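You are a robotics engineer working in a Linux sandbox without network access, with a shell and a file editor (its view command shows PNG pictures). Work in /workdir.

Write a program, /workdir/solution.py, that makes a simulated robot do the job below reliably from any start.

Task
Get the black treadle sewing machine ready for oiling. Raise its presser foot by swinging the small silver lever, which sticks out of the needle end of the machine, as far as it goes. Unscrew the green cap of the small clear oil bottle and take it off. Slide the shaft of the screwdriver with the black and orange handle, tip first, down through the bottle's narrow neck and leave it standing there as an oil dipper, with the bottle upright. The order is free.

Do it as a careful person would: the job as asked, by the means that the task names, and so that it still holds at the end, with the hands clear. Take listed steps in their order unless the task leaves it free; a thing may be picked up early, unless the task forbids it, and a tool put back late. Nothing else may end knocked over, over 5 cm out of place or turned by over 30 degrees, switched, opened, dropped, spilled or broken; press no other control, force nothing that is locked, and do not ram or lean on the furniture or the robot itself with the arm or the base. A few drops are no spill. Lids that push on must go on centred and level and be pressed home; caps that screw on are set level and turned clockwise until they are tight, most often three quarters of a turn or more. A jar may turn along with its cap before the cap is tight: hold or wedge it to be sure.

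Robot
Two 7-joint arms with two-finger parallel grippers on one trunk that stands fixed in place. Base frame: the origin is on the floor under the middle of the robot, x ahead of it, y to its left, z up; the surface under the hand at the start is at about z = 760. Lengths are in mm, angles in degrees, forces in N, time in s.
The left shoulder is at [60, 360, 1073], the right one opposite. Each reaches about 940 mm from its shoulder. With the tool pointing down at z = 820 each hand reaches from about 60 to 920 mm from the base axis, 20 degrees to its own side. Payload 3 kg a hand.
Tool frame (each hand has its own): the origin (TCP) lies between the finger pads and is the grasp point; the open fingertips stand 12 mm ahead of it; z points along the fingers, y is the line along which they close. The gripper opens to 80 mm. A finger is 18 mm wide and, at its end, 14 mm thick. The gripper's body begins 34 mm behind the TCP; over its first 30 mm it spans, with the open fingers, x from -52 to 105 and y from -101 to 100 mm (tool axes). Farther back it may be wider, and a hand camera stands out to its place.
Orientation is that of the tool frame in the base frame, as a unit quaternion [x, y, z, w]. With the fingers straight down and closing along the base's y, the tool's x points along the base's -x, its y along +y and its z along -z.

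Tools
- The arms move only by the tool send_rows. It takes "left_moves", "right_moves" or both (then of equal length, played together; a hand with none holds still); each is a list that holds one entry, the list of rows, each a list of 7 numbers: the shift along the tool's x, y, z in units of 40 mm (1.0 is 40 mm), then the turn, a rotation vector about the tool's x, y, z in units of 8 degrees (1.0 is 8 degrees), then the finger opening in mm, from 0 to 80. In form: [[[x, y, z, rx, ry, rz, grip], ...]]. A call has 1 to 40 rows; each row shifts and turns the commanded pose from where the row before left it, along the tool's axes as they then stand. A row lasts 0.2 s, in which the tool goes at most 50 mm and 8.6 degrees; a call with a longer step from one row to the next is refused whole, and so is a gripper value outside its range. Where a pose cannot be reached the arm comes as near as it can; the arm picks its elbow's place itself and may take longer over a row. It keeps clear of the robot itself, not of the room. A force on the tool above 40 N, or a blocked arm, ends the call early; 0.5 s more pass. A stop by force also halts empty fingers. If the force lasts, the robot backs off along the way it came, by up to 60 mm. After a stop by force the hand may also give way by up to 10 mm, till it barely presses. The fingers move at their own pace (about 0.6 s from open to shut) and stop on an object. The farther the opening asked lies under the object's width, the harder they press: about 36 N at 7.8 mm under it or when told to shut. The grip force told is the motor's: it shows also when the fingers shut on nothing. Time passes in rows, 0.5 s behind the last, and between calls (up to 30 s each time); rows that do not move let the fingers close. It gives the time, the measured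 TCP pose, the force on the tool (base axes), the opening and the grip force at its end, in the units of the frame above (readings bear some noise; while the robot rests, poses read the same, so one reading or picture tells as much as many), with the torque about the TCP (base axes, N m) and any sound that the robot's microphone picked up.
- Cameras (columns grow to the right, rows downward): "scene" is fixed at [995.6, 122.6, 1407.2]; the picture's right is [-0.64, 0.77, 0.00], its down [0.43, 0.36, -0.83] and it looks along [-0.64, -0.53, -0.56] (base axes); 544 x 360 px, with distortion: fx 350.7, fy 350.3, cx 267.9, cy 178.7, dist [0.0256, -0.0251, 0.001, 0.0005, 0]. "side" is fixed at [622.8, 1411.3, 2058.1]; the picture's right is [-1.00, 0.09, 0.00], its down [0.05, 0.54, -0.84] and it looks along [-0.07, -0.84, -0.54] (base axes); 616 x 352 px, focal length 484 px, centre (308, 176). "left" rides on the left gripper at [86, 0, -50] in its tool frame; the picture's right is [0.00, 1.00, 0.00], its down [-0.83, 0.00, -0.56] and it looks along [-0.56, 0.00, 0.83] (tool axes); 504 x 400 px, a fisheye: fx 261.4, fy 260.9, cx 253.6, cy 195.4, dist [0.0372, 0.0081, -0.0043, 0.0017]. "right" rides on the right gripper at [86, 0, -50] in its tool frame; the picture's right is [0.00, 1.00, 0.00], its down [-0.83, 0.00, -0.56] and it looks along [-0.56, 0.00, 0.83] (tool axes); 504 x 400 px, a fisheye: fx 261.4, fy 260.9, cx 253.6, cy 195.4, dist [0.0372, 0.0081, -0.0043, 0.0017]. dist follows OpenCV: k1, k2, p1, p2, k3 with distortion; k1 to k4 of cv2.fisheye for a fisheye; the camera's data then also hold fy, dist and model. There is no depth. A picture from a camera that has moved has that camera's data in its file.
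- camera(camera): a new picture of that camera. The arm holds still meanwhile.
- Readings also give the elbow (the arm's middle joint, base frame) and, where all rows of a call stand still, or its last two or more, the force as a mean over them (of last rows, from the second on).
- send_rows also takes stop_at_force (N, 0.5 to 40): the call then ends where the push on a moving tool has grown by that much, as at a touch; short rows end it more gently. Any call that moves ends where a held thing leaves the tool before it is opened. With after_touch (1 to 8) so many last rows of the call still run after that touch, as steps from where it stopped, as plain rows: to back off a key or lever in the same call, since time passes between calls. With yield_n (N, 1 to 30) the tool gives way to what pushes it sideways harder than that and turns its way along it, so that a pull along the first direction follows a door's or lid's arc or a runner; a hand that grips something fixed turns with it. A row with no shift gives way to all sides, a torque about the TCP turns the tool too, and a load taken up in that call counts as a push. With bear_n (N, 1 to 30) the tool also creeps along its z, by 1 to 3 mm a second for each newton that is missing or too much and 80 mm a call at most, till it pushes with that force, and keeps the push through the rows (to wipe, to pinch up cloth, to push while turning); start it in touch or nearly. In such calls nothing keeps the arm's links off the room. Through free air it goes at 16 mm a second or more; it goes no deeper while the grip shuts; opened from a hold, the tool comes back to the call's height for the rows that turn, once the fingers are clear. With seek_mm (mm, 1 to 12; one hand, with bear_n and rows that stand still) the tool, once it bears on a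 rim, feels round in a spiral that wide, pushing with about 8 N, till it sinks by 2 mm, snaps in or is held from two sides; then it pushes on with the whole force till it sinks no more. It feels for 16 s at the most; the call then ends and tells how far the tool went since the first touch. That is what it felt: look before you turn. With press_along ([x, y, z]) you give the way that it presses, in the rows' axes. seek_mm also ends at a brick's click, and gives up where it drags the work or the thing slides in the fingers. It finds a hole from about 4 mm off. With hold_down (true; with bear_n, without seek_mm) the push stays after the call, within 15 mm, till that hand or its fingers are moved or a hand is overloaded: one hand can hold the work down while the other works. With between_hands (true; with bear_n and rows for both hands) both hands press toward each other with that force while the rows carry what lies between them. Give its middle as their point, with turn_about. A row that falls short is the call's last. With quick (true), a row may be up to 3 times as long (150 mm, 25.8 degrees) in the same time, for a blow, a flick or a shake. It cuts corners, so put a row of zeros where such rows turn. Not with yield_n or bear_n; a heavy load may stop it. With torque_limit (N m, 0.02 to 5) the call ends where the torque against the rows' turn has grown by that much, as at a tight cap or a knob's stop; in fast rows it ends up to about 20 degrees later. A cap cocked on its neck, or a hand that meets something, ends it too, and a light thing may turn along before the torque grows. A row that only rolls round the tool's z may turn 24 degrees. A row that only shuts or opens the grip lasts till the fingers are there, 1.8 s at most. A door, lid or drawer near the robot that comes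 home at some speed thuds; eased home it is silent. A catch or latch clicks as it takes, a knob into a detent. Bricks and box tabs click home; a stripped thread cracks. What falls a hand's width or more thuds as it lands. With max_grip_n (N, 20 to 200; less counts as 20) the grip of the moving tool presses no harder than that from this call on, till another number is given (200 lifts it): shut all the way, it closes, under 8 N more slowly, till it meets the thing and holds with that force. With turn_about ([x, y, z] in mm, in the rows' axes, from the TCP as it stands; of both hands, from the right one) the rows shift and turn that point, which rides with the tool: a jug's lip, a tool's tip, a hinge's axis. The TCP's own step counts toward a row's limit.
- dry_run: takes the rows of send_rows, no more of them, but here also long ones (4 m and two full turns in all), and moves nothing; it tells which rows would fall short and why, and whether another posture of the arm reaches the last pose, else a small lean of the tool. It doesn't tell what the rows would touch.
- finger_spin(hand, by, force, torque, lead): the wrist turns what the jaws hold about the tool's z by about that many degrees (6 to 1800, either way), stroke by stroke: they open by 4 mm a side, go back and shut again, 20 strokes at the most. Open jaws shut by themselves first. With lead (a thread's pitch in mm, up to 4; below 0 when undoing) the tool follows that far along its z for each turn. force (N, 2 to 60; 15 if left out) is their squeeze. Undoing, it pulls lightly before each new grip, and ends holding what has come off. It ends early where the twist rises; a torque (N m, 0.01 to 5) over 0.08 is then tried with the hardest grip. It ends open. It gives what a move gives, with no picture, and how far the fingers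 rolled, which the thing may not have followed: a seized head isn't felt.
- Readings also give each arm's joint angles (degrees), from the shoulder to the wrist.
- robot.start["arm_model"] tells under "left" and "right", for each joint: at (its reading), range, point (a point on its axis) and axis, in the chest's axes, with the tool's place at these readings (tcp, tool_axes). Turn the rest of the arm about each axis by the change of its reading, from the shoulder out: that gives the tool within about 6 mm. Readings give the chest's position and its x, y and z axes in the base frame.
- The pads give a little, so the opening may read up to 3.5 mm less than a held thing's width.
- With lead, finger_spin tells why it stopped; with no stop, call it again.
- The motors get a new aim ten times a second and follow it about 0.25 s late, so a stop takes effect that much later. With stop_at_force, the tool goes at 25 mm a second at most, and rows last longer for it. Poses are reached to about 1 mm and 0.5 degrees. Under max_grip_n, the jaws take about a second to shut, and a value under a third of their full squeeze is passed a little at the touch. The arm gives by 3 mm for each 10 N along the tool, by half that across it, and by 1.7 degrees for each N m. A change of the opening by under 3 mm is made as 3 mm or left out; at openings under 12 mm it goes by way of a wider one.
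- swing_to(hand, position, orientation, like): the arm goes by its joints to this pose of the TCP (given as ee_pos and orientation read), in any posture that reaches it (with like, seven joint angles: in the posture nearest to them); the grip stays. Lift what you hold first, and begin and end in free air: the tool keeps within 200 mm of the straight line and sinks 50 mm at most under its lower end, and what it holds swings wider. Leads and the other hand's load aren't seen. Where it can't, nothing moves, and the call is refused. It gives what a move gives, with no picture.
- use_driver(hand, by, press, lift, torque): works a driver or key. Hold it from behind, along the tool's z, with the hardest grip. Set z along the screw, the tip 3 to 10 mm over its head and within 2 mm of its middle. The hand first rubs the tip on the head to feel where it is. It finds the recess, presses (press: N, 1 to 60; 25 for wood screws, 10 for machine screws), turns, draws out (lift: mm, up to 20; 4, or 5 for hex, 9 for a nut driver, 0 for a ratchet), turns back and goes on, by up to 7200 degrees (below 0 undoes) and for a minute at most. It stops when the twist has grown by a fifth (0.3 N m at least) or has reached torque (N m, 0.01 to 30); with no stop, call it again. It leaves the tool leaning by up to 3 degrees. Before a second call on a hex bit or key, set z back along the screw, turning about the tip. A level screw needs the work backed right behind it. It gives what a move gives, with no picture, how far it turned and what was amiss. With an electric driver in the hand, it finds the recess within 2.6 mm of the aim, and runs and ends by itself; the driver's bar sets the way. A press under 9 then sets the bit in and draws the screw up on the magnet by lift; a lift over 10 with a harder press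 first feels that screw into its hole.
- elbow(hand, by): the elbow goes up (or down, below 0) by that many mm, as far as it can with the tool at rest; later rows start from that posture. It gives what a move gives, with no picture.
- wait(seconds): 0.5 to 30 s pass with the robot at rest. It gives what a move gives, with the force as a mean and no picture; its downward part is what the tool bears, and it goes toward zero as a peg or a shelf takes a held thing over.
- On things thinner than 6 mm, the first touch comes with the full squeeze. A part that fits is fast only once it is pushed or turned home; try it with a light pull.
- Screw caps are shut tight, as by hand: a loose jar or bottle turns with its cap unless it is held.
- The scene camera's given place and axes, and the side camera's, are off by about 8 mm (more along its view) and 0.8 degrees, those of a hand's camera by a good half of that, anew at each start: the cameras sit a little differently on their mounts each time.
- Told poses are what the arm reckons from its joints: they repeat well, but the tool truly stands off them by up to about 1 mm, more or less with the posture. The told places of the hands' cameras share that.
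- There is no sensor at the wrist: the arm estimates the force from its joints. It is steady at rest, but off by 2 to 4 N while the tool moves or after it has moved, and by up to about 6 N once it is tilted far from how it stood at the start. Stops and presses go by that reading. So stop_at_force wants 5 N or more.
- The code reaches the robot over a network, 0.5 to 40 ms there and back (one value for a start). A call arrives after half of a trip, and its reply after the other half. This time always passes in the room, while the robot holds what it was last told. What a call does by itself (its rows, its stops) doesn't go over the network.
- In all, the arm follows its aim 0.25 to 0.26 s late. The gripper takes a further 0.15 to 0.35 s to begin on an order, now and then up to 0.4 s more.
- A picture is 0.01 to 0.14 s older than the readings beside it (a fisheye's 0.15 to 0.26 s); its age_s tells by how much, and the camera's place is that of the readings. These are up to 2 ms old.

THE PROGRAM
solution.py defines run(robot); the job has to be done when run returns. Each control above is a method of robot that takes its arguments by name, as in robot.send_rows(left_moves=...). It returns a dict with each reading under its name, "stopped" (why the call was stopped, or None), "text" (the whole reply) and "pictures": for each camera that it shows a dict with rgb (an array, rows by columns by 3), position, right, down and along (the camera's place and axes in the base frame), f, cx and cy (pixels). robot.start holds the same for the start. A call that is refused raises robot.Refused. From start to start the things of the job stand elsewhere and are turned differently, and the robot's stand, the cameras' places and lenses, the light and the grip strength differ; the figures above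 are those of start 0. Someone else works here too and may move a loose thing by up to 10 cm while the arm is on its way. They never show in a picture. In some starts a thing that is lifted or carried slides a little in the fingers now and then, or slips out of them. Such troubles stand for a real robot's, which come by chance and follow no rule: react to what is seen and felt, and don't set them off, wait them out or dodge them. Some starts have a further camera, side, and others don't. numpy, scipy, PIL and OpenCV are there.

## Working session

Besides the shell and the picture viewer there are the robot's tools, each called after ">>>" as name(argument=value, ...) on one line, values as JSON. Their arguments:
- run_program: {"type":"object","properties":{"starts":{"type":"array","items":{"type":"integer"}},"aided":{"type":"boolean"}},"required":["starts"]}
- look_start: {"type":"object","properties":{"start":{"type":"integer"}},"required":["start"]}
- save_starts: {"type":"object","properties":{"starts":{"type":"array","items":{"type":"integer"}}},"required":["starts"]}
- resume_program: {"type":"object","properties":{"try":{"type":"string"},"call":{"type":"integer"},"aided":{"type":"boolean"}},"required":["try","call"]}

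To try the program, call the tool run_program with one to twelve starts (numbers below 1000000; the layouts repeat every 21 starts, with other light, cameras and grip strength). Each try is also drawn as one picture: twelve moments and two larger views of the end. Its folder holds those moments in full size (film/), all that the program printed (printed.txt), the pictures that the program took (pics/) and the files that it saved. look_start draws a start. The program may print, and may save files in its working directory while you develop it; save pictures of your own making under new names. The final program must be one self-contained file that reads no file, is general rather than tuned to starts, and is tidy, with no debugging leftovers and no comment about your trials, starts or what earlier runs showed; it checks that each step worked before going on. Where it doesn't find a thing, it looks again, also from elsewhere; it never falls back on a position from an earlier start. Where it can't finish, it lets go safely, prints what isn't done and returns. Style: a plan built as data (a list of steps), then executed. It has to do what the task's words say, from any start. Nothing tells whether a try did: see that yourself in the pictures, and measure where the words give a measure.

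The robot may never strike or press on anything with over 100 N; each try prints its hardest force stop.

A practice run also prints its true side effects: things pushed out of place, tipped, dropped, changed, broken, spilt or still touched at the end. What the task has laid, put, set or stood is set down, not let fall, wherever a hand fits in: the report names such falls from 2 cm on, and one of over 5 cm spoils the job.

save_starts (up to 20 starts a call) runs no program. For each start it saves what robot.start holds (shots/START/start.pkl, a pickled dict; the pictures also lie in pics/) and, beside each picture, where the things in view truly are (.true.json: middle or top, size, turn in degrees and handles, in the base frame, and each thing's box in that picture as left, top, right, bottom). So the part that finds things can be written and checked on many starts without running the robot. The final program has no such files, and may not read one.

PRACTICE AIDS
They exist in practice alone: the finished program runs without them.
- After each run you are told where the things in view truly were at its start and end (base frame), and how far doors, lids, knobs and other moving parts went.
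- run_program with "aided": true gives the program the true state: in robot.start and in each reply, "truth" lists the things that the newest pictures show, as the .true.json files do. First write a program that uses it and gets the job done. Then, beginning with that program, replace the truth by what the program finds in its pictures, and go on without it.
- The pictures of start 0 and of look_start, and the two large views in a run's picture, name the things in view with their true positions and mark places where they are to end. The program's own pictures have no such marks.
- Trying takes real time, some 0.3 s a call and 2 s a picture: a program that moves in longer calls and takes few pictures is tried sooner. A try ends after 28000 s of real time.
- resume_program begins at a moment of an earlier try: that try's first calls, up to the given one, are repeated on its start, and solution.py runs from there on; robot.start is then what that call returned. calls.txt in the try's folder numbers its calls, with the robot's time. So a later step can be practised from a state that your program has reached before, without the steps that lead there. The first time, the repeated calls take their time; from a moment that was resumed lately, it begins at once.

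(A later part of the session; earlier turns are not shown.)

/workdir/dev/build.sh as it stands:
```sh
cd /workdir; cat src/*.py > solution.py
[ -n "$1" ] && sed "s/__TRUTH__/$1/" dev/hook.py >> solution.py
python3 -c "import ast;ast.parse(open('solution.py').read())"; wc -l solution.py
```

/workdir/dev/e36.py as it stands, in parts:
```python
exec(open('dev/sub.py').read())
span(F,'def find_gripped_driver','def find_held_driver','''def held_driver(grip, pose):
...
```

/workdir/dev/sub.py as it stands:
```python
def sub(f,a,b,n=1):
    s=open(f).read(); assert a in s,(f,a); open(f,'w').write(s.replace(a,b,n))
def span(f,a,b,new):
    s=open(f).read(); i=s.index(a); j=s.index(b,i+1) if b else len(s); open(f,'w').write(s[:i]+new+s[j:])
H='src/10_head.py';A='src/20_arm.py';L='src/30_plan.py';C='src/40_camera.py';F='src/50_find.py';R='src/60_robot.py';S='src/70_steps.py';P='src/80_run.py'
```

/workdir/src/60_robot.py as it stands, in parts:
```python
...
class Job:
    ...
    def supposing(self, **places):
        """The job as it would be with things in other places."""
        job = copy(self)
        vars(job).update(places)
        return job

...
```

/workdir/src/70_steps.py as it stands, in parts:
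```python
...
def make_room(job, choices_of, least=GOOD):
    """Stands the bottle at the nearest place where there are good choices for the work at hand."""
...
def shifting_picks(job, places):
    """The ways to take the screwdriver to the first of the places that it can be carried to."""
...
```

```bash
cd /workdir && sed -n 330,620p src/70_steps.py; cat dev/hook.py
```

```text
    picture = job.look(job.bottle + UP * 90)
    cap = find_cap([picture], job.machine)
    if cap is not None and norm(at_height(cap, TABLE) - job.bottle) < 10:
        job.uncapped = False
    else:
        job.cap = job.seek("cap", lambda seen: find_cap(seen, job.machine, TABLE), [picture])


def release_bottle(job):
    arm = job.holder_of("bottle")
    if not arm.partner.holds:
        with suppress(Setback):
            job.send_to_rest(arm.partner)
    arm.back_out()


def return_bottle(job):
    places = job.bottle_home + lattice((12, 12, 0), (2, 2, 0))
    holds = hold_choices(job)
    for place in places[np.argsort(norm(places - job.bottle_home))][:21]:
        carrying = carrying_holds(job, holds, place)
        if carrying:
            return carry_bottle(job, carrying, place)
    raise Setback("the bottle cannot be carried back")


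def look_into_neck(job):
    """Sees from above that the neck is open, and just where it is."""
    for _ in range(3):
        picture = job.look(at_height(job.bottle, NECK_LEVEL), (140, 180, 240), (89, 84))
        neck = find_neck(picture, job.bottle)
        if neck is not None:
            job.bottle, job.neck_sure = at_height(neck, TABLE), True
            return
        find_bottle(job, [picture])
    raise Setback("the open neck is not to be seen")


# ---------------------------------------------------------------------------------------------
# The steps: the screwdriver
# ---------------------------------------------------------------------------------------------

DRIVER_OPENING = 48.0
TIP_CLEARANCE = 20.0            # of the tip over the neck, while it is lined up
# Ways to pinch the handle: where along it, the fingers' lean toward the tip, the camera's side,
# the hand's tilt about the handle, and its turn about the upright away from square.
FIRM_PINCHES = list(product((-62, -50, -38), range(-30, 31, 10), (1, -1), (0,), (0,)))
SKEWS = range(-24, 25, 12)
ALL_PINCHES = [*product((-76, -56, -38, -14), range(-45, 46, 15), (1, -1), (0,), SKEWS),
               *product((-76, -56, -40), range(-30, 31, 15), (1, -1), (-14, 14), SKEWS)]
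AT_DRIVER = dict(opening=DRIVER_OPENING, touch=["table", "bed"], without=["driver", "dipper"])


def find_driver(job, pictures=()):
    """Finds the screwdriver: standing in the open bottle, or lying on the table."""
    def find(pictures):
        standing = let_go and find_dipper(pictures, job.bottle)
        return standing or find_lying_driver(pictures, job.machine)

    let_go = job.driver is None and job.driver_home is not None
    near = None if job.driver is None else job.driver.collar
    if let_go:
        near, job.neck_sure = (at_height(job.bottle, NECK_LEVEL) + job.driver_home.collar) / 2, False
    found = job.seek("screwdriver", find, pictures, near)
    job.dipped = found.collar[2] > TABLE + 100
    job.driver = None if job.dipped else found


def driver_balls(grip):
    return np.array([[*grip.collar + grip.direction * along, radius] for along, radius in
                     ((-86, 17), (-60, 17), (-35, 16), (-12, 15), (15, 7), (35, 8), (55, 9),
                      (75, 10), (95, 11))])


def pick_way(driver, along, lean, side, tilt, skew):
    """From above onto the handle, as deep as the table lets the fingers go, and up again."""
    azimuth = bearing(driver.direction) + skew
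    r = turn(heading(azimuth), tilt) @ aim(azimuth, 90 - lean, 90 - 90 * side)
    sink = np.abs(r[2]) @ [FINGER_END[0], DRIVER_OPENING / 2 + 2 * FINGER_END[1], FINGERTIP]
    middle = driver.collar + driver.direction * along
    grip = middle - r[:, 2] * max(2, (middle[2] - sink - TABLE - 1) / r[2, 2])
    return [(grip - r[:, 2] * back + UP * up, r) for back, up in ((110, 0), (35, 0), (0, 0), (20, 20))]


def pick_choices(job, pinches=ALL_PINCHES):
    ways = [pick_way(job.driver, *pinch) for pinch in pinches]
    costs = [(abs(along + 56) + abs(lean - 5)) / 3 + (abs(tilt) + abs(skew)) * 0.7
             for along, lean, _, tilt, skew in pinches]
    return [pick._replace(key=pinches[pick.key])
            for arm in job.arms for pick in job.choices(arm, ways, costs, **AT_DRIVER)[:10]]


def dip_way(foot, grip, azimuth):
    """Tip over the neck, collar on the neck, and away from the handle."""
    r = axes(-UP, heading(azimuth)) @ axes(grip.direction, UP).T
    seated = at_height(foot, NECK_LEVEL) - r @ grip.collar
    return [(seated + shift, r) for shift in (UP * (SHAFT + TIP_CLEARANCE), 0, -heading(azimuth) * 70)]


def dip_choices(job, arm, grip, start, **limits):
    """Ways into the bottle; if there are any, those that lead straight on from a posture."""
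    space = dict(opening=OPEN, load=driver_balls(grip), touch=BOTTLE, without=["driver", "dipper"],
                 **limits)
    ways = [dip_way(job.bottle, grip, job.machine.yaw + azimuth) for azimuth in range(-135, 136, 15)]
    return job.onward(arm, start, ways, **space) or job.choices(arm, ways, **space)


def dipping_picks(job):
    """The ways to take the screwdriver with which it can be brought into the bottle."""
    picks = []
    for pick in pick_choices(job, FIRM_PINCHES):
        for dip in dip_choices(job, pick.arm, grip_of(job.driver, pick.way[2]), pick.postures[-1])[:1]:
            picks.append(pick._replace(merit=min(pick.merit, dip.merit) + 20 * bool(dip.lead)))
    return picks


def take_driver(job, choices):
    """Lifts the screwdriver off the table, after a last look at it; returns arm and pinch."""
    choice = job.travel(choices, "the screwdriver")
    arm, pinch, expected = choice.arm, choice.key, job.driver
    arm.jaws(OPEN)
    find_driver(job, [arm.picture()])
    if (norm(job.driver.collar - expected.collar) > 20 or norm(arm.pose[0] - choice.way[0][0]) > 5
            or job.driver.direction @ expected.direction < 0.98):
        raise Setback("the screwdriver is not where it was")
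    way = pick_way(job.driver, *pinch)
    job.check_way(arm, way, **AT_DRIVER)
    arm.opening, arm.way_in = DRIVER_OPENING, (DRIVER_OPENING, way[:3])
    arm.glide(way[:2])
    arm.move(way[2:3], mm=5, stop_at_force=9)
    arm.jaws(0)
    if not 20 < arm.width < 36 + abs(pinch[-1]) / 3 or norm(arm.pose[0] - way[2][0]) > 8:
        raise Setback("the screwdriver did not come between the fingers")
    job.grip, job.grip_picture = centred(grip_of(job.driver, arm.pose)), arm.picture()
    if pinch in FIRM_PINCHES and not shows_grip(job.grip_picture, job.grip):
        raise Setback("the handle is not gripped where it should be")
    job.driver_home, job.driver = job.driver, None
    arm.holds, arm.load, arm.way_in = "screwdriver", driver_balls(job.grip), None
    arm.glide(way[3:], mm=10)
    return arm, pinch


def driver_places(job, driver):
    """Free places for the screwdriver on the table, those nearest to the given one first."""
    places = []
    for x, y, angle in sorted(lattice((35, 35, 30), (5, 5, 2)), key=lambda k: norm(k * [1, 1, 1.5])):
        place = Driver(driver.collar + [x, y, 0], turn(UP, angle) @ driver.direction)
        under = (place.collar + np.outer((-85, -50, 0, 45, 90), place.direction)) * [1, 1, 0]
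        if on_free_table(job, under + UP * TABLE, 24, ["driver"]).all():
            places.append(place)
    return places


def set_driver_down(job, arm, place, way):
    """Goes along a way that ends with three poses: over the place, on the table, and away."""
    *over, down, away = way
    arm.glide(over, mm=12)
    arm.move([(down[0] - UP * 3, down[1])], mm=1.5, stop_at_force=7)
    job.driver, arm.way_in = place, (DRIVER_OPENING, [away, down])
    arm.back_out()


def lay_way(place, rotation, grip):
    down = place.collar - rotation @ grip.collar
    return [(down + shift, rotation) for shift in (UP * 36, UP * 10, 0, -rotation[:, 2] * 70)]


def lay_driver(job):
    """Lays the screwdriver on the table again, near where it lay."""
    arm, places = job.holder_of("screwdriver"), driver_places(job, job.driver_home)[:60]
    ways = [lay_way(place, axes(place.direction, -UP) @ axes(job.grip.direction, UP).T, job.grip)
            for place in places]
    costs = np.arange(len(places))
    choice = job.travel(job.onward(arm, arm.posture, ways, costs, **AT_DRIVER)
                        or job.choices(arm, ways, costs, **AT_DRIVER), "a place for the screwdriver")
    set_driver_down(job, arm, places[choice.key], choice.way[1:])


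def shift_way(driver, place, pinch):
    """With the screwdriver just off the table to another place, down, and away."""
    grip = pick_way(place, *pinch)[2]
    return [pick_way(driver, *pinch)[3], *lay_way(place, grip[1], grip_of(place, grip))]


def shifting_picks(job, places):
    """The ways to take the screwdriver to the first of the places that it can be carried to."""
    picks, kept = pick_choices(job), []
    for place in places:
        for pick in picks:
            grip = grip_of(job.driver, pick.way[2])
            carries = job.choices(pick.arm, [shift_way(job.driver, place, pick.key)], **AT_DRIVER,
                                  load=np.vstack([driver_balls(grip), driver_balls(centred(grip))]),
                                  start=pick.postures[-1])
            kept += [pick._replace(merit=pick.merit + carry.merit / 4) for carry in carries]
        if kept:
            return kept, place
    return [], None


def shift_driver(job, choices_of):
    """Lays the screwdriver where there are good choices for the work at hand."""
    places = list(islice((place for place in driver_places(job, job.driver)
                          if best_merit(choices_of(job.supposing(driver=place))) > GOOD), 24))
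    picks, place = shifting_picks(job, places)
    if not picks:
        make_room(job, lambda job: shifting_picks(job, places)[0], 0)
        picks, place = shifting_picks(job, places)
    arm, pinch = take_driver(job, picks)
    set_driver_down(job, arm, place, shift_way(job.driver_home, place, pinch)[1:])


def pick_driver(job):
    """Takes the screwdriver so that it can be brought into the bottle, or else shifts it."""
    picks = dipping_picks(job)
    if picks:
        take_driver(job, picks)
    else:
        shift_driver(job, dipping_picks)


def watching_views(job, dip):
    """Views for the other hand of the screwdriver over the bottle, across the fingers' way."""
    sights = [at_height(job.bottle, z) for z in (800, NECK_LEVEL + 30, NECK_LEVEL + 135)]
    return job.views(dip.arm.partner, sights, (260, 330, 420, 520), (5, 20, 35, 50),
                     [dip.way[0][1][:, 2], UP], dip.postures[::2])


def bring_over_neck(job, arm):
    """Takes the tip over the neck, and the other hand to where it sees that, if it can."""
    dips = dip_choices(job, arm, job.grip, arm.posture, **EASED)[:8]
    views = {dip.key: watching_views(job, dip) for dip in dips}
    dip = job.travel([dip._replace(merit=dip.merit + best_merit(views[dip.key]) / 2) for dip in dips],
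                     "the bottle's neck")
    watching = any(job.swing_to(arm.partner, view.postures[0]) for view in views[dip.key][:4])
    return bearing(dip.way[1][0] - dip.way[2][0]), [arm.partner] * watching


def review_grip(job, arm, views, anyway):
    """If the screwdriver has slid in the fingers, or anyway, measures anew how it is held."""
    picture = arm.picture()
    slid = slide_between(job.grip_picture, picture, job.grip) > 9
    if slid or anyway:
        guess = held_driver(job.grip, arm.pose)
        seen = find_held_driver(views[0], guess, arm.pose[1][:, 1]) if views else None
        if seen is not None:
            job.grip, job.grip_picture = grip_of(seen, arm.pose), picture
            arm.load = driver_balls(job.grip)
        elif slid:
            job.neck_sure = False
            raise Setback("the screwdriver has slid in the fingers")


def slide_in(arm, above, seated):
    """Lowers the shaft by feel; tells whether the handle came to rest on the neck."""
    arm.glide([(above[0] - UP * (TIP_CLEARANCE - 8), above[1])], mm=6, degrees=2)
    stopped = (arm.move([arm.shifted(-UP * 16)], mm=2, stop_at_force=7)
               or arm.move([(seated[0] + UP * 10, seated[1])], mm=5, stop_at_force=8)
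               or arm.move([arm.shifted(-UP * 22)], mm=1.5, stop_at_force=7))
    return bool(stopped) and arm.pose[0][2] < seated[0][2] + 14


def dip_driver(job):
    """Slides the shaft into the neck and lets go; where it meets the rim, it tries beside that."""
    arm = job.holder_of("screwdriver")
    azimuth, watchers = bring_over_neck(job, arm)
    for attempt, offset in enumerate((0, 0, 5, -5)):
        views = [watcher.picture() for watcher in watchers]
        for view in views:
            check_bottle(job, view)
        review_grip(job, arm, views, anyway=attempt == 1)
        above, seated, away = dip_way(job.bottle + heading(azimuth) * offset, job.grip, azimuth)
        job.check_way(arm, [above, seated, away], touch=BOTTLE)
        arm.glide([above], mm=10, degrees=3)
        if slide_in(arm, above, seated) and not any(bottle_in_doubt(job, watcher.picture())
                                                    for watcher in watchers):
            arm.way_in = OPEN, [away, arm.target]
            arm.back_out()
            return find_driver(job, [looker.picture() for looker in [arm, *watchers]])
        arm.move([above], mm=10)
    job.neck_sure = False
    raise Setback("the screwdriver did not go into the neck")


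def clear_hands(job):
    for arm in sorted(job.arms, key=lambda arm: -norm(arm.posture - arm.rest)):
        if not arm.holds:
            job.send_to_rest(arm)




# ======== development hook ========
import pickle, time
np.set_printoptions(precision=1, suppress=True, linewidth=200)
USE_TRUTH = __TRUTH__
_print = print
_LOG = open('log.txt', 'w')
def log(*a):
    _print(*a, file=_LOG, flush=True)
def print(*a):
    log('!!', *a); _print(*a)
TRUTH, SHOTS, FINDS = {}, [], []
SHORT = {'hair oil bottle': 'B', 'hair oil cap': 'C', 'cross screwdriver': 'D', 'treadle machine foot lever': 'L'}
def _truth(reply):
    for t in reply.get('truth') or []:
        k = SHORT.get(t['name'], t['name'])
        if k == 'thread cop' or 'centre' not in t: continue
        old = TRUTH.get(k); TRUTH[k] = t
        if (old is None and len(k) == 1) or (old is not None and (norm(np.subtract(old['centre'], t['centre'])) > 1.5 or old.get('tilt') != t.get('tilt'))):
            log('      truth', k, t['centre'], 'yaw', t.get('yaw'), 'tilt', t.get('tilt'), t.get('now', ''), t.get('handles', '') if k == 'D' else '')
_call = Arm.call
N = [0]; T0 = time.time(); HELD = {}
def call(self, control, **a):
    try:
        return _call(self, control, **a)
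    finally:
        r = self.readings; N[0] += 1
        g = {k: v for k, v in a.items() if k in ('stop_at_force', 'by')}
        rows = a.get(self.name + '_moves')
        if self.holds == 'screwdriver': HELD['z'] = self.pose[1][:, 2]
        if control != 'wait':
            log(N[0], f"{r['clock']:.1f}", f"R{time.time() - T0:.0f}", self.name[0], control[:5], len(rows[0]) if rows else '', g.get('stop_at_force', ''), self.pose[0], 'w', self.width, 'F', np.array(r[self.name + '_wrist_force']),
                'dq %.0f' % np.abs(self.posture - a['like']).max() if 'like' in a else '', (r.get('stopped') or '')[:90] if control != 'camera' else '', ' '.join(l for l in r.get('text', '').split('\n') if 'heard' in l.lower()))
        _truth(r); r.pop('truth', None); r.pop('stopped', None)
Arm.call = call
_init = Picture.__init__
def init(self, data, pose, lens):
    _init(self, data, pose, lens); self.saved = dict(data=dict(data), pose=pose, lens=lens, truth=dict(TRUTH), call=N[0])
Picture.__init__ = init
def true_driver():
    D = TRUTH['D']; c = np.array(D['centre'], float); h = np.array(D['handles'][0], float)
    if c[2] < 800: return Driver(at_height(c, DRIVER_LEVEL), unit(at_height(unit(c - h), 0) - UP * DRIVER_SLOPE))
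    c = c + HELD.get('z', 0) * 3.9
    return Driver(c, unit(c - h))
def true_machine():
    L = TRUTH['L']; a = L['axis']; yaw = float(np.round(np.degrees(np.arctan2(a[0], -a[1]))))
    return Machine(at_height(np.array(L['pivot']) - turn(UP, yaw) @ [25, 153, 874], 0), yaw)
def wrap_finder(name, true, err):
    f = globals()[name]
    def g(pictures, *a, **k):
        t0 = time.time(); r = f(pictures, *a, **k)
        try: t = true()
        except KeyError: t = None
        FINDS.append(dict(name=name, pictures=[p.saved for p in (pictures if isinstance(pictures, list) else [pictures])], args=[tuple(x) if isinstance(x, tuple) else x for x in a], found=tuple(r) if isinstance(r, tuple) else r, truth=dict(TRUTH)))
        log('   >', name, len(FINDS) - 1, None if r is None else ('err', *err(r, t)) if t is not None else r)
        return t if USE_TRUTH and t is not None else r
    globals()[name] = g
wrap_finder('find_machine', true_machine, lambda r, t: (((in_base(r, [25, 153, 0]) - in_base(t, [25, 153, 0])) @ turn(UP, t.yaw))[:2], round(float(r.yaw - t.yaw), 1)))
wrap_finder('find_cap', lambda: np.array(TRUTH['C']['centre']) - UP * 7, lambda r, t: (r - t,))
wrap_finder('find_open_bottle', lambda: at_height(TRUTH['B']['centre'], TABLE), lambda r, t: (r - t,))
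wrap_finder('find_neck', lambda: at_height(TRUTH['B']['centre'], NECK_LEVEL), lambda r, t: (r - t,))
for _n in ('find_lying_driver', 'find_held_driver', 'find_dipper'):
    wrap_finder(_n, true_driver, lambda r, t: (r.collar - t.collar, 'tip', r.collar + r.direction * 102 - t.collar - t.direction * 102))
_slide = slide_between
def slide_between(before, after, grip):
    r = _slide(before, after, grip)
    FINDS.append(dict(name='slide', pictures=[before.saved, after.saved], args=[tuple(grip)], found=r, truth=dict(TRUTH)))
    try: t = grip_of(true_driver(), after.pose); e = (t.collar - grip.collar, t.collar + t.direction * 102 - grip.collar - grip.direction * 102)
    except KeyError: e = ()
    log('   > slide', len(FINDS) - 1, r, *e)
    return r
_shows = shows_grip
def shows_grip(picture, grip):
    r = _shows(picture, grip)
    FINDS.append(dict(name='shows', pictures=[picture.saved], args=[tuple(grip)], found=r, truth=dict(TRUTH)))
    log('   > shows', len(FINDS) - 1, r)
    return r
_travel = Job.travel
def travel(job, choices, purpose):
    log('   travel', purpose, len(choices), 'best', int(max([c.merit for c in choices], default=0)))
    return _travel(job, choices, purpose)
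Job.travel = travel
def _named(step):
    def action(job):
        log('==', step.name); step.action(job)
    return step._replace(action=action)
PLAN = [_named(step) for step in PLAN]
_run = run
def run(robot):
    _truth(robot.start)
    try: _run(robot)
    finally: pickle.dump(FINDS, open('finds.pkl', 'wb'))
```

```bash
cd /workdir && python3 - <<'E'
exec(open('dev/sub.py').read())
sub(S,'''    if not picks:
        make_room(job, lambda job: shifting_picks(job, places)[0], 0)
''','''    if not picks and shifting_picks(job.supposing(bottle=None), places)[0]:
        make_room(job, lambda job: shifting_picks(job, places)[0], 0)
''')
E
grep -n "shifting_picks" src/70_steps.py; sh dev/build.sh False; timeout 500 sh dev/fk.sh 3 13 15 | tail
```

```text
514:def shifting_picks(job, places):
533:    picks, place = shifting_picks(job, places)
534:    if not picks and shifting_picks(job.supposing(bottle=None), places)[0]:
535:        make_room(job, lambda job: shifting_picks(job, places)[0], 0)
536:        picks, place = shifting_picks(job, places)
1885 solution.py
3 bottl:r47/27 lever:r42/27 bottl:l78/34 cap:r60/8 ace f:r88>23 screw:l95/19 bottl:l115>4 W d253,a85,p15 calls 128 pics 16 deg 1318 t 23
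13 lever:r32/13 bottl:r87/46 cap:l57/8 ace f:l97>45 screw:l28/3 screw:l47/6 bottl:l103>3 W d259,a75,p0 calls 120 pics 16 deg 1191 t 37
15 lever:r65/604 bottl:r69/15 cap:l44/1 ace f:l87>160 screw:l94/10 bottl:l119>4 W d253,a90,p15 calls 96 pics 14 deg 726 t 20
```

>>> run_program(starts=[3,12,13,15,19,20,0,6,2,8], aided=true)

```text
start 3: the program ran to its end; ended at 199 s after 125 calls; force stops 0; side effects: none; picture: runs/019_start3/film.png
truly, at the start (base frame, mm): treadle machine foot lever middle [815.0, -148.0, 885.0], turned to 0.0 degrees (shut 0.0, open 50.0); hair oil bottle middle [694.0, -85.0, 835.0], turned -161.0 degrees; cross screwdriver middle [634.0, 27.0, 775.0], turned -156.0 degrees; thread cop middle [609.0, -468.0, 921.0], turned -90.0 degrees; thread cop middle [654.0, -446.0, 921.0], turned -90.0 degrees; hair oil cap middle [694.0, -85.0, 908.0], turned -161.0 degrees; thread cop middle [651.0, -496.0, 921.0], turned -90.0 degrees; thread cop middle [610.0, -463.0, 876.0], turned -90.0 degrees; thread cop middle [658.0, -448.0, 876.0], turned -90.0 degrees; tall plastic jar middle [638.0, -470.0, 887.0], turned -90.0 degrees; thread cop middle [647.0, -497.0, 876.0], turned -90.0 degrees; thread cop middle [611.0, -459.0, 831.0], turned -90.0 degrees; thread cop middle [661.0, -452.0, 831.0], turned -90.0 degrees; thread cop middle [642.0, -498.0, 831.0], turned -90.0 degrees; tied bundle middle [834.0, 218.0, 798.0], turned -90.0 degrees; thread cop middle [613.0, -455.0, 786.0], turned -90.0 degrees
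truly, at the end (base frame, mm): treadle machine foot lever middle [823.0, -148.0, 847.0], turned to 50.0 degrees (shut 0.0, open 50.0); hair oil bottle middle [694.0, -86.0, 835.0], turned -161.0 degrees; cross screwdriver middle [689.0, -90.0, 909.0], turned -148.0 degrees; yellow leggings middle [614.0, 870.0, 1415.0], its own corners [[505.0, 893.0, 849.0], [790.0, 830.0, 931.0], [900.0, 811.0, 1507.0], [323.0, 950.0, 1331.0]], 5% lying open; thread cop middle [609.0, -468.0, 921.0], turned -90.0 degrees
truly, parts that move: treadle machine foot lever turns from 0 (shut) to 50 (open) degrees: 0 at the start, 0 to 50 on the way, 50 at the end; treadle machine needle bar slides from 0 (shut) to 28 (open) mm: 0 at the start, 0 to 0 on the way, 0 at the end; treadle machine stitch dial turns from 0 (shut) to 140 (open) degrees: 0 at the start, 0 to 0 on the way, 0 at the end; treadle machine presser foot slides from 0 (shut) to 12 (open) mm: 0 at the start, 0 to 11.5 on the way, 11.5 at the end; treadle machine hand wheel turns from 0 (shut) to 360 (open) degrees: 0 at the start, 0 to 0 on the way, 0 at the end
pick up the screwdriver: the screwdriver did not come between the fingers
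pick up the screwdriver: the screwdriver is not where it was
The machine is ready for oiling.

start 12: the program ran to its end; ended at 198 s after 117 calls; force stops 0; side effects: none; picture: runs/019_start12/film.png
truly, at the start (base frame, mm): treadle machine foot lever middle [684.0, -399.0, 885.0], turned to 0.0 degrees (shut 0.0, open 50.0); hair oil bottle middle [515.0, -361.0, 835.0], turned -22.0 degrees; cross screwdriver middle [720.0, -283.0, 775.0], turned 73.0 degrees; thread cop middle [360.0, -495.0, 921.0], turned -135.0 degrees; thread cop middle [312.0, -478.0, 921.0], turned -135.0 degrees; thread cop middle [322.0, -528.0, 921.0], turned -135.0 degrees; hair oil cap middle [515.0, -361.0, 908.0], turned -22.0 degrees; thread cop middle [360.0, -499.0, 876.0], turned -135.0 degrees; thread cop middle [316.0, -476.0, 876.0], turned -135.0 degrees; tall plastic jar middle [331.0, -500.0, 887.0], turned -135.0 degrees; thread cop middle [318.0, -526.0, 876.0], turned -135.0 degrees; treadle machine hand wheel middle [455.0, -669.0, 919.0], turned to 0.0 degrees (shut 0.0, open 360.0); thread cop middle [360.0, -504.0, 831.0], turned -135.0 degrees; thread cop middle [320.0, -474.0, 831.0], turned -135.0 degrees; thread cop middle [314.0, -524.0, 831.0], turned -135.0 degrees; treadle machine stitch dial middle [479.0, -585.0, 839.0], turned to 0.0 degrees (shut 0.0, open 140.0)
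truly, at the end (base frame, mm): treadle machine foot lever middle [689.0, -404.0, 847.0], turned to 50.0 degrees (shut 0.0, open 50.0); hair oil bottle middle [514.0, -361.0, 835.0], turned -22.0 degrees; cross screwdriver middle [510.0, -354.0, 910.0], turned 128.0 degrees; thread cop middle [322.0, -528.0, 921.0], turned -135.0 degrees; thread cop middle [312.0, -478.0, 921.0], turned -135.0 degrees; thread cop middle [360.0, -495.0, 921.0], turned -135.0 degrees; thread cop middle [318.0, -526.0, 876.0], turned -135.0 degrees; treadle machine hand wheel middle [455.0, -669.0, 919.0], turned to 0.0 degrees (shut 0.0, open 360.0); thread cop middle [316.0, -476.0, 876.0], turned -135.0 degrees; tall plastic jar middle [331.0, -500.0, 887.0], turned -135.0 degrees; thread cop middle [360.0, -499.0, 876.0], turned -135.0 degrees; thread cop middle [314.0, -524.0, 831.0], turned -135.0 degrees; thread cop middle [360.0, -504.0, 831.0], turned -135.0 degrees; thread cop middle [320.0, -474.0, 831.0], turned -135.0 degrees
truly, parts that move: treadle machine foot lever turns from 0 (shut) to 50 (open) degrees: 0 at the start, 0 to 50 on the way, 50 at the end; treadle machine hand wheel turns from 0 (shut) to 360 (open) degrees: 0 at the start, 0 to 0 on the way, 0 at the end; treadle machine stitch dial turns from 0 (shut) to 140 (open) degrees: 0 at the start, 0 to 0 on the way, 0 at the end; treadle machine needle bar slides from 0 (shut) to 28 (open) mm: 0 at the start, 0 to 0 on the way, 0 at the end; treadle machine presser foot slides from 0 (shut) to 12 (open) mm: 0 at the start, 0 to 11.5 on the way, 11.5 at the end
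The machine is ready for oiling.

start 13: the program ran to its end; ended at 209 s after 118 calls; force stops 0; side effects: none; picture: runs/019_start13/film.png
truly, at the start (base frame, mm): treadle machine foot lever middle [815.0, -148.0, 885.0], turned to 0.0 degrees (shut 0.0, open 50.0); hair oil bottle middle [653.0, -80.0, 835.0], turned -149.0 degrees; cross screwdriver middle [774.0, -29.0, 775.0], turned 91.0 degrees; thread cop middle [609.0, -468.0, 921.0], turned -90.0 degrees; thread cop middle [654.0, -446.0, 921.0], turned -90.0 degrees; hair oil cap middle [653.0, -80.0, 908.0], turned -149.0 degrees; thread cop middle [650.0, -496.0, 921.0], turned -90.0 degrees; thread cop middle [610.0, -463.0, 876.0], turned -90.0 degrees; thread cop middle [658.0, -448.0, 876.0], turned -90.0 degrees; tall plastic jar middle [638.0, -470.0, 887.0], turned -90.0 degrees; thread cop middle [646.0, -498.0, 876.0], turned -90.0 degrees; thread cop middle [611.0, -459.0, 831.0], turned -90.0 degrees; thread cop middle [661.0, -452.0, 831.0], turned -90.0 degrees; thread cop middle [642.0, -498.0, 831.0], turned -90.0 degrees; treadle machine hand wheel middle [845.0, -501.0, 919.0], turned to 0.0 degrees (shut 0.0, open 360.0); thread cop middle [613.0, -455.0, 786.0], turned -90.0 degrees
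truly, at the end (base frame, mm): treadle machine foot lever middle [823.0, -148.0, 847.0], turned to 50.0 degrees (shut 0.0, open 50.0); hair oil bottle middle [653.0, -80.0, 835.0], turned -148.0 degrees; cross screwdriver middle [651.0, -73.0, 910.0], turned 97.0 degrees; thread cop middle [609.0, -468.0, 921.0], turned -90.0 degrees
truly, parts that move: treadle machine foot lever turns from 0 (shut) to 50 (open) degrees: 0 at the start, 0 to 50 on the way, 50 at the end; treadle machine hand wheel turns from 0 (shut) to 360 (open) degrees: 0 at the start, 0 to 0 on the way, 0 at the end; treadle machine needle bar slides from 0 (shut) to 28 (open) mm: 0 at the start, 0 to 0 on the way, 0 at the end; treadle machine stitch dial turns from 0 (shut) to 140 (open) degrees: 0 at the start, 0 to 0 on the way, 0 at the end; treadle machine presser foot slides from 0 (shut) to 12 (open) mm: 0 at the start, 0 to 11.5 on the way, 11.5 at the end
The machine is ready for oiling.

start 15: the program ran to its end; ended at 192 s after 113 calls; force stops 0; side effects: none; picture: runs/019_start15/film.png
truly, at the start (base frame, mm): treadle machine foot lever middle [765.0, 102.0, 885.0], turned to 0.0 degrees (shut 0.0, open 50.0); hair oil bottle middle [582.0, -56.0, 835.0], turned -176.0 degrees; cross screwdriver middle [679.0, 310.0, 775.0], turned 12.0 degrees; thread cop middle [601.0, -246.0, 921.0], turned -90.0 degrees; thread cop middle [604.0, -196.0, 921.0], turned -90.0 degrees; thread cop middle [559.0, -218.0, 921.0], turned -90.0 degrees; treadle machine hand wheel middle [795.0, -251.0, 919.0], turned to 0.0 degrees (shut 0.0, open 360.0); thread cop middle [608.0, -198.0, 876.0], turned -90.0 degrees; thread cop middle [597.0, -247.0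, 876.0], turned -90.0 degrees; tall plastic jar middle [588.0, -220.0, 887.0], turned -90.0 degrees; thread cop middle [560.0, -213.0, 876.0], turned -90.0 degrees; hair oil cap middle [582.0, -56.0, 908.0], turned -176.0 degrees; thread cop middle [611.0, -202.0, 831.0], turned -90.0 degrees; thread cop middle [592.0, -248.0, 831.0], turned -90.0 degrees; thread cop middle [561.0, -209.0, 831.0], turned -90.0 degrees; treadle machine stitch dial middle [752.0, -175.0, 839.0], turned to 0.0 degrees (shut 0.0, open 140.0)
truly, at the end (base frame, mm): treadle machine foot lever middle [773.0, 102.0, 847.0], turned to 50.0 degrees (shut 0.0, open 50.0); hair oil bottle middle [581.0, -56.0, 835.0], turned -177.0 degrees; cross screwdriver middle [580.0, -59.0, 909.0], turned -117.0 degrees
truly, parts that move: treadle machine foot lever turns from 0 (shut) to 50 (open) degrees: 0 at the start, 0 to 50 on the way, 50 at the end; treadle machine hand wheel turns from 0 (shut) to 360 (open) degrees: 0 at the start, 0 to 0 on the way, 0 at the end; treadle machine stitch dial turns from 0 (shut) to 140 (open) degrees: 0 at the start, 0 to 0 on the way, 0 at the end; treadle machine needle bar slides from 0 (shut) to 28 (open) mm: 0 at the start, 0 to 0 on the way, 0 at the end; treadle machine presser foot slides from 0 (shut) to 12 (open) mm: 0 at the start, 0 to 11.5 on the way, 11.5 at the end
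stand the screwdriver in the bottle: the screwdriver slipped out of the left hand
The machine is ready for oiling.

start 19: the program ran to its end; ended at 176 s after 103 calls; force stops 0; side effects: none; picture: runs/019_start19/film.png
truly, at the start (base frame, mm): treadle machine foot lever middle [815.0, -148.0, 885.0], turned to 0.0 degrees (shut 0.0, open 50.0); hair oil bottle middle [673.0, -13.0, 835.0], turned -122.0 degrees; cross screwdriver middle [600.0, 0.0, 775.0], turned -90.0 degrees; thread cop middle [654.0, -446.0, 921.0], turned -90.0 degrees; thread cop middle [609.0, -468.0, 921.0], turned -90.0 degrees; thread cop middle [650.0, -496.0, 921.0], turned -90.0 degrees; thread cop middle [658.0, -448.0, 876.0], turned -90.0 degrees; thread cop middle [610.0, -463.0, 876.0], turned -90.0 degrees; tall plastic jar middle [638.0, -470.0, 887.0], turned -90.0 degrees; thread cop middle [646.0, -498.0, 876.0], turned -90.0 degrees; thread cop middle [611.0, -459.0, 831.0], turned -90.0 degrees; thread cop middle [661.0, -452.0, 831.0], turned -90.0 degrees; treadle machine needle bar middle [830.0, -185.0, 881.0], slid to 0.0 (shut 0.0, open 28.0); hair oil cap middle [673.0, -13.0, 908.0], turned -122.0 degrees; thread cop middle [642.0, -498.0, 831.0], turned -90.0 degrees; treadle machine hand wheel middle [845.0, -501.0, 919.0], turned to 0.0 degrees (shut 0.0, open 360.0)
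truly, at the end (base frame, mm): treadle machine foot lever middle [823.0, -148.0, 847.0], turned to 50.0 degrees (shut 0.0, open 50.0); hair oil bottle middle [671.0, -16.0, 835.0], turned -105.0 degrees; cross screwdriver middle [672.0, -10.0, 909.0], turned 86.0 degrees; yellow leggings middle [614.0, 870.0, 1415.0], its own corners [[505.0, 893.0, 849.0], [790.0, 830.0, 931.0], [900.0, 811.0, 1507.0], [323.0, 950.0, 1331.0]], 5% lying open; thread cop middle [609.0, -468.0, 921.0], turned -90.0 degrees
truly, parts that move: treadle machine foot lever turns from 0 (shut) to 50 (open) degrees: 0 at the start, 0 to 50 on the way, 50 at the end; treadle machine needle bar slides from 0 (shut) to 28 (open) mm: 0 at the start, 0 to 0 on the way, 0 at the end; treadle machine hand wheel turns from 0 (shut) to 360 (open) degrees: 0 at the start, 0 to 0 on the way, 0 at the end; treadle machine stitch dial turns from 0 (shut) to 140 (open) degrees: 0 at the start, 0 to 0 on the way, 0 at the end; treadle machine presser foot slides from 0 (shut) to 12 (open) mm: 0 at the start, 0 to 11.5 on the way, 11.5 at the end
The machine is ready for oiling.

start 20: the program ran to its end; ended at 178 s after 98 calls; force stops 0; side effects: none; picture: runs/019_start20/film.png
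truly, at the start (base frame, mm): treadle machine foot lever middle [815.0, 252.0, 885.0], turned to 0.0 degrees (shut 0.0, open 50.0); hair oil bottle middle [615.0, 189.0, 835.0], turned 166.0 degrees; cross screwdriver middle [706.0, 401.0, 775.0], turned 141.0 degrees; thread cop middle [609.0, -68.0, 921.0], turned -90.0 degrees; thread cop middle [654.0, -46.0, 921.0], turned -90.0 degrees; thread cop middle [651.0, -96.0, 921.0], turned -90.0 degrees; thread cop middle [610.0, -63.0, 876.0], turned -90.0 degrees; thread cop middle [658.0, -48.0, 876.0], turned -90.0 degrees; thread cop middle [647.0, -97.0, 876.0], turned -90.0 degrees; tall plastic jar middle [638.0, -70.0, 887.0], turned -90.0 degrees; thread cop middle [611.0, -59.0, 831.0], turned -90.0 degrees; hair oil cap middle [615.0, 189.0, 908.0], turned 166.0 degrees; thread cop middle [661.0, -52.0, 831.0], turned -90.0 degrees; thread cop middle [642.0, -98.0, 831.0], turned -90.0 degrees; thread cop middle [613.0, -55.0, 786.0], turned -90.0 degrees; treadle machine hand wheel middle [845.0, -101.0, 919.0], turned to 0.0 degrees (shut 0.0, open 360.0)
truly, at the end (base frame, mm): treadle machine foot lever middle [823.0, 252.0, 847.0], turned to 50.0 degrees (shut 0.0, open 50.0); hair oil bottle middle [614.0, 188.0, 835.0], turned 167.0 degrees; cross screwdriver middle [613.0, 191.0, 909.0], turned 140.0 degrees
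truly, parts that move: treadle machine foot lever turns from 0 (shut) to 50 (open) degrees: 0 at the start, 0 to 50 on the way, 50 at the end; treadle machine hand wheel turns from 0 (shut) to 360 (open) degrees: 0 at the start, 0 to 0 on the way, 0 at the end; treadle machine needle bar slides from 0 (shut) to 28 (open) mm: 0 at the start, 0 to 0 on the way, 0 at the end; treadle machine presser foot slides from 0 (shut) to 12 (open) mm: 0 at the start, 0 to 11.5 on the way, 11.5 at the end; treadle machine stitch dial turns from 0 (shut) to 140 (open) degrees: 0 at the start, 0 to 0 on the way, 0 at the end
The machine is ready for oiling.

start 0: the program ran to its end; ended at 197 s after 118 calls; force stops 0; side effects: none; picture: runs/019_start0/film.png
truly, at the start (base frame, mm): treadle machine foot lever middle [613.0, -469.0, 885.0], turned to 0.0 degrees (shut 0.0, open 50.0); hair oil bottle middle [477.0, -400.0, 835.0], turned 34.0 degrees; cross screwdriver middle [692.0, -293.0, 775.0], turned 79.0 degrees; thread cop middle [289.0, -566.0, 921.0], turned -135.0 degrees; thread cop middle [242.0, -549.0, 921.0], turned -135.0 degrees; thread cop middle [251.0, -599.0, 921.0], turned -135.0 degrees; hair oil cap middle [477.0, -400.0, 908.0], turned 34.0 degrees; thread cop middle [245.0, -547.0, 876.0], turned -135.0 degrees; thread cop middle [289.0, -570.0, 876.0], turned -135.0 degrees; tall plastic jar middle [260.0, -571.0, 887.0], turned -135.0 degrees; thread cop middle [247.0, -597.0, 876.0], turned -135.0 degrees; thread cop middle [249.0, -545.0, 831.0], turned -135.0 degrees; thread cop middle [289.0, -574.0, 831.0], turned -135.0 degrees; thread cop middle [243.0, -594.0, 831.0], turned -135.0 degrees; treadle machine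 hand wheel middle [385.0, -740.0, 919.0], turned to 0.0 degrees (shut 0.0, open 360.0); treadle machine stitch dial middle [408.0, -656.0, 839.0], turned to 0.0 degrees (shut 0.0, open 140.0)
truly, at the end (base frame, mm): treadle machine foot lever middle [618.0, -474.0, 847.0], turned to 50.0 degrees (shut 0.0, open 50.0); hair oil bottle middle [476.0, -401.0, 835.0], turned 35.0 degrees; cross screwdriver middle [477.0, -394.0, 909.0], turned 84.0 degrees; thread cop middle [251.0, -599.0, 921.0], turned -135.0 degrees; thread cop middle [242.0, -549.0, 921.0], turned -135.0 degrees; thread cop middle [289.0, -566.0, 921.0], turned -135.0 degrees; thread cop middle [247.0, -597.0, 876.0], turned -135.0 degrees; thread cop middle [245.0, -547.0, 876.0], turned -135.0 degrees; tall plastic jar middle [260.0, -571.0, 887.0], turned -135.0 degrees; thread cop middle [289.0, -570.0, 876.0], turned -135.0 degrees; thread cop middle [243.0, -594.0, 831.0], turned -135.0 degrees; treadle machine hand wheel middle [385.0, -740.0, 919.0], turned to 0.0 degrees (shut 0.0, open 360.0); thread cop middle [249.0, -545.0, 831.0], turned -135.0 degrees; thread cop middle [289.0, -574.0, 831.0], turned -135.0 degrees
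truly, parts that move: treadle machine foot lever turns from 0 (shut) to 50 (open) degrees: 0 at the start, 0 to 50 on the way, 50 at the end; treadle machine hand wheel turns from 0 (shut) to 360 (open) degrees: 0 at the start, 0 to 0 on the way, 0 at the end; treadle machine stitch dial turns from 0 (shut) to 140 (open) degrees: 0 at the start, 0 to 0 on the way, 0 at the end; treadle machine needle bar slides from 0 (shut) to 28 (open) mm: 0 at the start, 0 to 0 on the way, 0 at the end; treadle machine presser foot slides from 0 (shut) to 12 (open) mm: 0 at the start, 0 to 11.5 on the way, 11.5 at the end
The machine is ready for oiling.

start 6: the program ran to its end; ended at 377 s after 213 calls; force stops 0; side effects: hair oil bottle tipped; spilled 40 ml or g; hair oil bottle was pushed out of place; something was spilt; picture: runs/019_start6/film.png
truly, at the start (base frame, mm): treadle machine foot lever middle [815.0, -248.0, 885.0], turned to 0.0 degrees (shut 0.0, open 50.0); hair oil bottle middle [682.0, -416.0, 835.0], turned -112.0 degrees; cross screwdriver middle [731.0, -113.0, 775.0], turned -149.0 degrees; thread cop middle [609.0, -568.0, 921.0], turned -90.0 degrees; hair oil cap middle [682.0, -416.0, 908.0], turned -112.0 degrees; thread cop middle [654.0, -546.0, 921.0], turned -90.0 degrees; thread cop middle [610.0, -563.0, 876.0], turned -90.0 degrees; thread cop middle [650.0, -596.0, 921.0], turned -90.0 degrees; thread cop middle [658.0, -548.0, 876.0], turned -90.0 degrees; tall plastic jar middle [638.0, -570.0, 887.0], turned -90.0 degrees; thread cop middle [611.0, -559.0, 831.0], turned -90.0 degrees; thread cop middle [646.0, -598.0, 876.0], turned -90.0 degrees; thread cop middle [661.0, -552.0, 831.0], turned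 -90.0 degrees; thread cop middle [642.0, -598.0, 831.0], turned -90.0 degrees; thread cop middle [613.0, -555.0, 786.0], turned -90.0 degrees
truly, at the end (base frame, mm): treadle machine foot lever middle [823.0, -248.0, 847.0], turned to 50.0 degrees (shut 0.0, open 50.0); hair oil bottle middle [760.0, -469.0, 789.0], turned 98.0 degrees; cross screwdriver middle [697.0, -113.0, 775.0], turned -148.0 degrees; thread cop middle [609.0, -568.0, 921.0], turned -90.0 degrees; thread cop middle [650.0, -596.0, 921.0], turned -90.0 degrees; thread cop middle [610.0, -563.0, 876.0], turned -90.0 degrees; thread cop middle [654.0, -546.0, 921.0], turned -90.0 degrees; thread cop middle [646.0, -598.0, 876.0], turned -90.0 degrees; tall plastic jar middle [638.0, -570.0, 887.0], turned -90.0 degrees; thread cop middle [611.0, -559.0, 831.0], turned -90.0 degrees; thread cop middle [658.0, -548.0, 876.0], turned -90.0 degrees; thread cop middle [642.0, -598.0, 831.0], turned -90.0 degrees; thread cop middle [613.0, -555.0, 786.0], turned -90.0 degrees; thread cop middle [661.0, -552.0, 831.0], turned -90.0 degrees
truly, parts that move: treadle machine foot lever turns from 0 (shut) to 50 (open) degrees: 0 at the start, 0 to 50 on the way, 50 at the end; treadle machine needle bar slides from 0 (shut) to 28 (open) mm: 0 at the start, 0 to 0 on the way, 0 at the end; treadle machine presser foot slides from 0 (shut) to 12 (open) mm: 0 at the start, 0 to 11.5 on the way, 11.5 at the end; treadle machine stitch dial turns from 0 (shut) to 140 (open) degrees: 0 at the start, 0 to 0 on the way, 0 at the end; treadle machine hand wheel turns from 0 (shut) to 360 (open) degrees: 0 at the start, 0 to 0 on the way, 0 at the end
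pick up the screwdriver: the screwdriver is not where it was
stand the screwdriver in the bottle: the bottle did not seem to be where it was
look into the neck: the open neck is not to be seen
look into the neck: the open neck is not to be seen
look into the neck: the open neck is not to be seen
pick up the screwdriver: there is no better place for the bottle
pick up the screwdriver: there is no better place for the bottle
pick up the screwdriver: there is no better place for the bottle
pick up the screwdriver: there is no better place for the bottle
pick up the screwdriver: there is no better place for the bottle
pick up the screwdriver: there is no better place for the bottle
pick up the screwdriver: there is no better place for the bottle
pick up the screwdriver: there is no better place for the bottle
Not done: pick up the screwdriver; stand the screwdriver in the bottle

start 2: the program ran to its end; ended at 167 s after 99 calls; force stops 0; side effects: none; picture: runs/019_start2/film.png
truly, at the start (base frame, mm): treadle machine foot lever middle [815.0, -148.0, 885.0], turned to 0.0 degrees (shut 0.0, open 50.0); hair oil bottle middle [666.0, -186.0, 835.0], turned 40.0 degrees; cross screwdriver middle [726.0, 14.0, 775.0], turned 89.0 degrees; thread cop middle [654.0, -446.0, 921.0], turned -90.0 degrees; thread cop middle [609.0, -468.0, 921.0], turned -90.0 degrees; hair oil cap middle [666.0, -186.0, 908.0], turned 40.0 degrees; thread cop middle [650.0, -496.0, 921.0], turned -90.0 degrees; thread cop middle [610.0, -463.0, 876.0], turned -90.0 degrees; thread cop middle [658.0, -448.0, 876.0], turned -90.0 degrees; tall plastic jar middle [638.0, -470.0, 887.0], turned -90.0 degrees; thread cop middle [646.0, -498.0, 876.0], turned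 -90.0 degrees; thread cop middle [611.0, -459.0, 831.0], turned -90.0 degrees; thread cop middle [661.0, -452.0, 831.0], turned -90.0 degrees; thread cop middle [642.0, -498.0, 831.0], turned -90.0 degrees; treadle machine hand wheel middle [845.0, -501.0, 919.0], turned to 0.0 degrees (shut 0.0, open 360.0); treadle machine needle bar middle [830.0, -185.0, 881.0], slid to 0.0 (shut 0.0, open 28.0)
truly, at the end (base frame, mm): treadle machine foot lever middle [823.0, -148.0, 847.0], turned to 50.0 degrees (shut 0.0, open 50.0); hair oil bottle middle [666.0, -186.0, 835.0], turned 40.0 degrees; cross screwdriver middle [666.0, -180.0, 909.0], turned 85.0 degrees; yellow leggings middle [614.0, 870.0, 1415.0], its own corners [[505.0, 893.0, 849.0], [790.0, 830.0, 931.0], [900.0, 811.0, 1507.0], [323.0, 950.0, 1331.0]], 5% lying open; thread cop middle [609.0, -468.0, 921.0], turned -90.0 degrees
truly, parts that move: treadle machine foot lever turns from 0 (shut) to 50 (open) degrees: 0 at the start, 0 to 50 on the way, 50 at the end; treadle machine hand wheel turns from 0 (shut) to 360 (open) degrees: 0 at the start, 0 to 0 on the way, 0 at the end; treadle machine needle bar slides from 0 (shut) to 28 (open) mm: 0 at the start, 0 to 0 on the way, 0 at the end; treadle machine presser foot slides from 0 (shut) to 12 (open) mm: 0 at the start, 0 to 11.5 on the way, 11.5 at the end; treadle machine stitch dial turns from 0 (shut) to 140 (open) degrees: 0 at the start, 0 to 0 on the way, 0 at the end
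The machine is ready for oiling.

start 8: the program ran to its end; ended at 191 s after 112 calls; force stops 0; side effects: none; picture: runs/019_start8/film.png
truly, at the start (base frame, mm): treadle machine foot lever middle [815.0, -148.0, 885.0], turned to 0.0 degrees (shut 0.0, open 50.0); hair oil bottle middle [612.0, -285.0, 835.0], turned -30.0 degrees; cross screwdriver middle [650.0, -29.0, 775.0], turned 109.0 degrees; hair oil cap middle [612.0, -285.0, 908.0], turned -30.0 degrees; thread cop middle [609.0, -468.0, 921.0], turned -90.0 degrees; thread cop middle [654.0, -446.0, 921.0], turned -90.0 degrees; thread cop middle [651.0, -496.0, 921.0], turned -90.0 degrees; thread cop middle [610.0, -463.0, 876.0], turned -90.0 degrees; thread cop middle [658.0, -448.0, 876.0], turned -90.0 degrees; tall plastic jar middle [638.0, -470.0, 887.0], turned -90.0 degrees; thread cop middle [647.0, -497.0, 876.0], turned -90.0 degrees; thread cop middle [611.0, -459.0, 831.0], turned -90.0 degrees; thread cop middle [661.0, -452.0, 831.0], turned -90.0 degrees; thread cop middle [642.0, -498.0, 831.0], turned -90.0 degrees; thread cop middle [613.0, -455.0, 786.0], turned -90.0 degrees; thread cop middle [663.0, -455.0, 786.0], turned -90.0 degrees
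truly, at the end (base frame, mm): treadle machine foot lever middle [823.0, -148.0, 847.0], turned to 50.0 degrees (shut 0.0, open 50.0); hair oil bottle middle [612.0, -285.0, 835.0], turned -30.0 degrees; cross screwdriver middle [612.0, -280.0, 909.0], turned 50.0 degrees; thread cop middle [609.0, -468.0, 921.0], turned -90.0 degrees
truly, parts that move: treadle machine foot lever turns from 0 (shut) to 50 (open) degrees: 0 at the start, 0 to 50 on the way, 50 at the end; treadle machine needle bar slides from 0 (shut) to 28 (open) mm: 0 at the start, 0 to 0 on the way, 0 at the end; treadle machine presser foot slides from 0 (shut) to 12 (open) mm: 0 at the start, 0 to 11.5 on the way, 11.5 at the end; treadle machine stitch dial turns from 0 (shut) to 140 (open) degrees: 0 at the start, 0 to 0 on the way, 0 at the end; treadle machine hand wheel turns from 0 (shut) to 360 (open) degrees: 0 at the start, 0 to 0 on the way, 0 at the end
The machine is ready for oiling.
```

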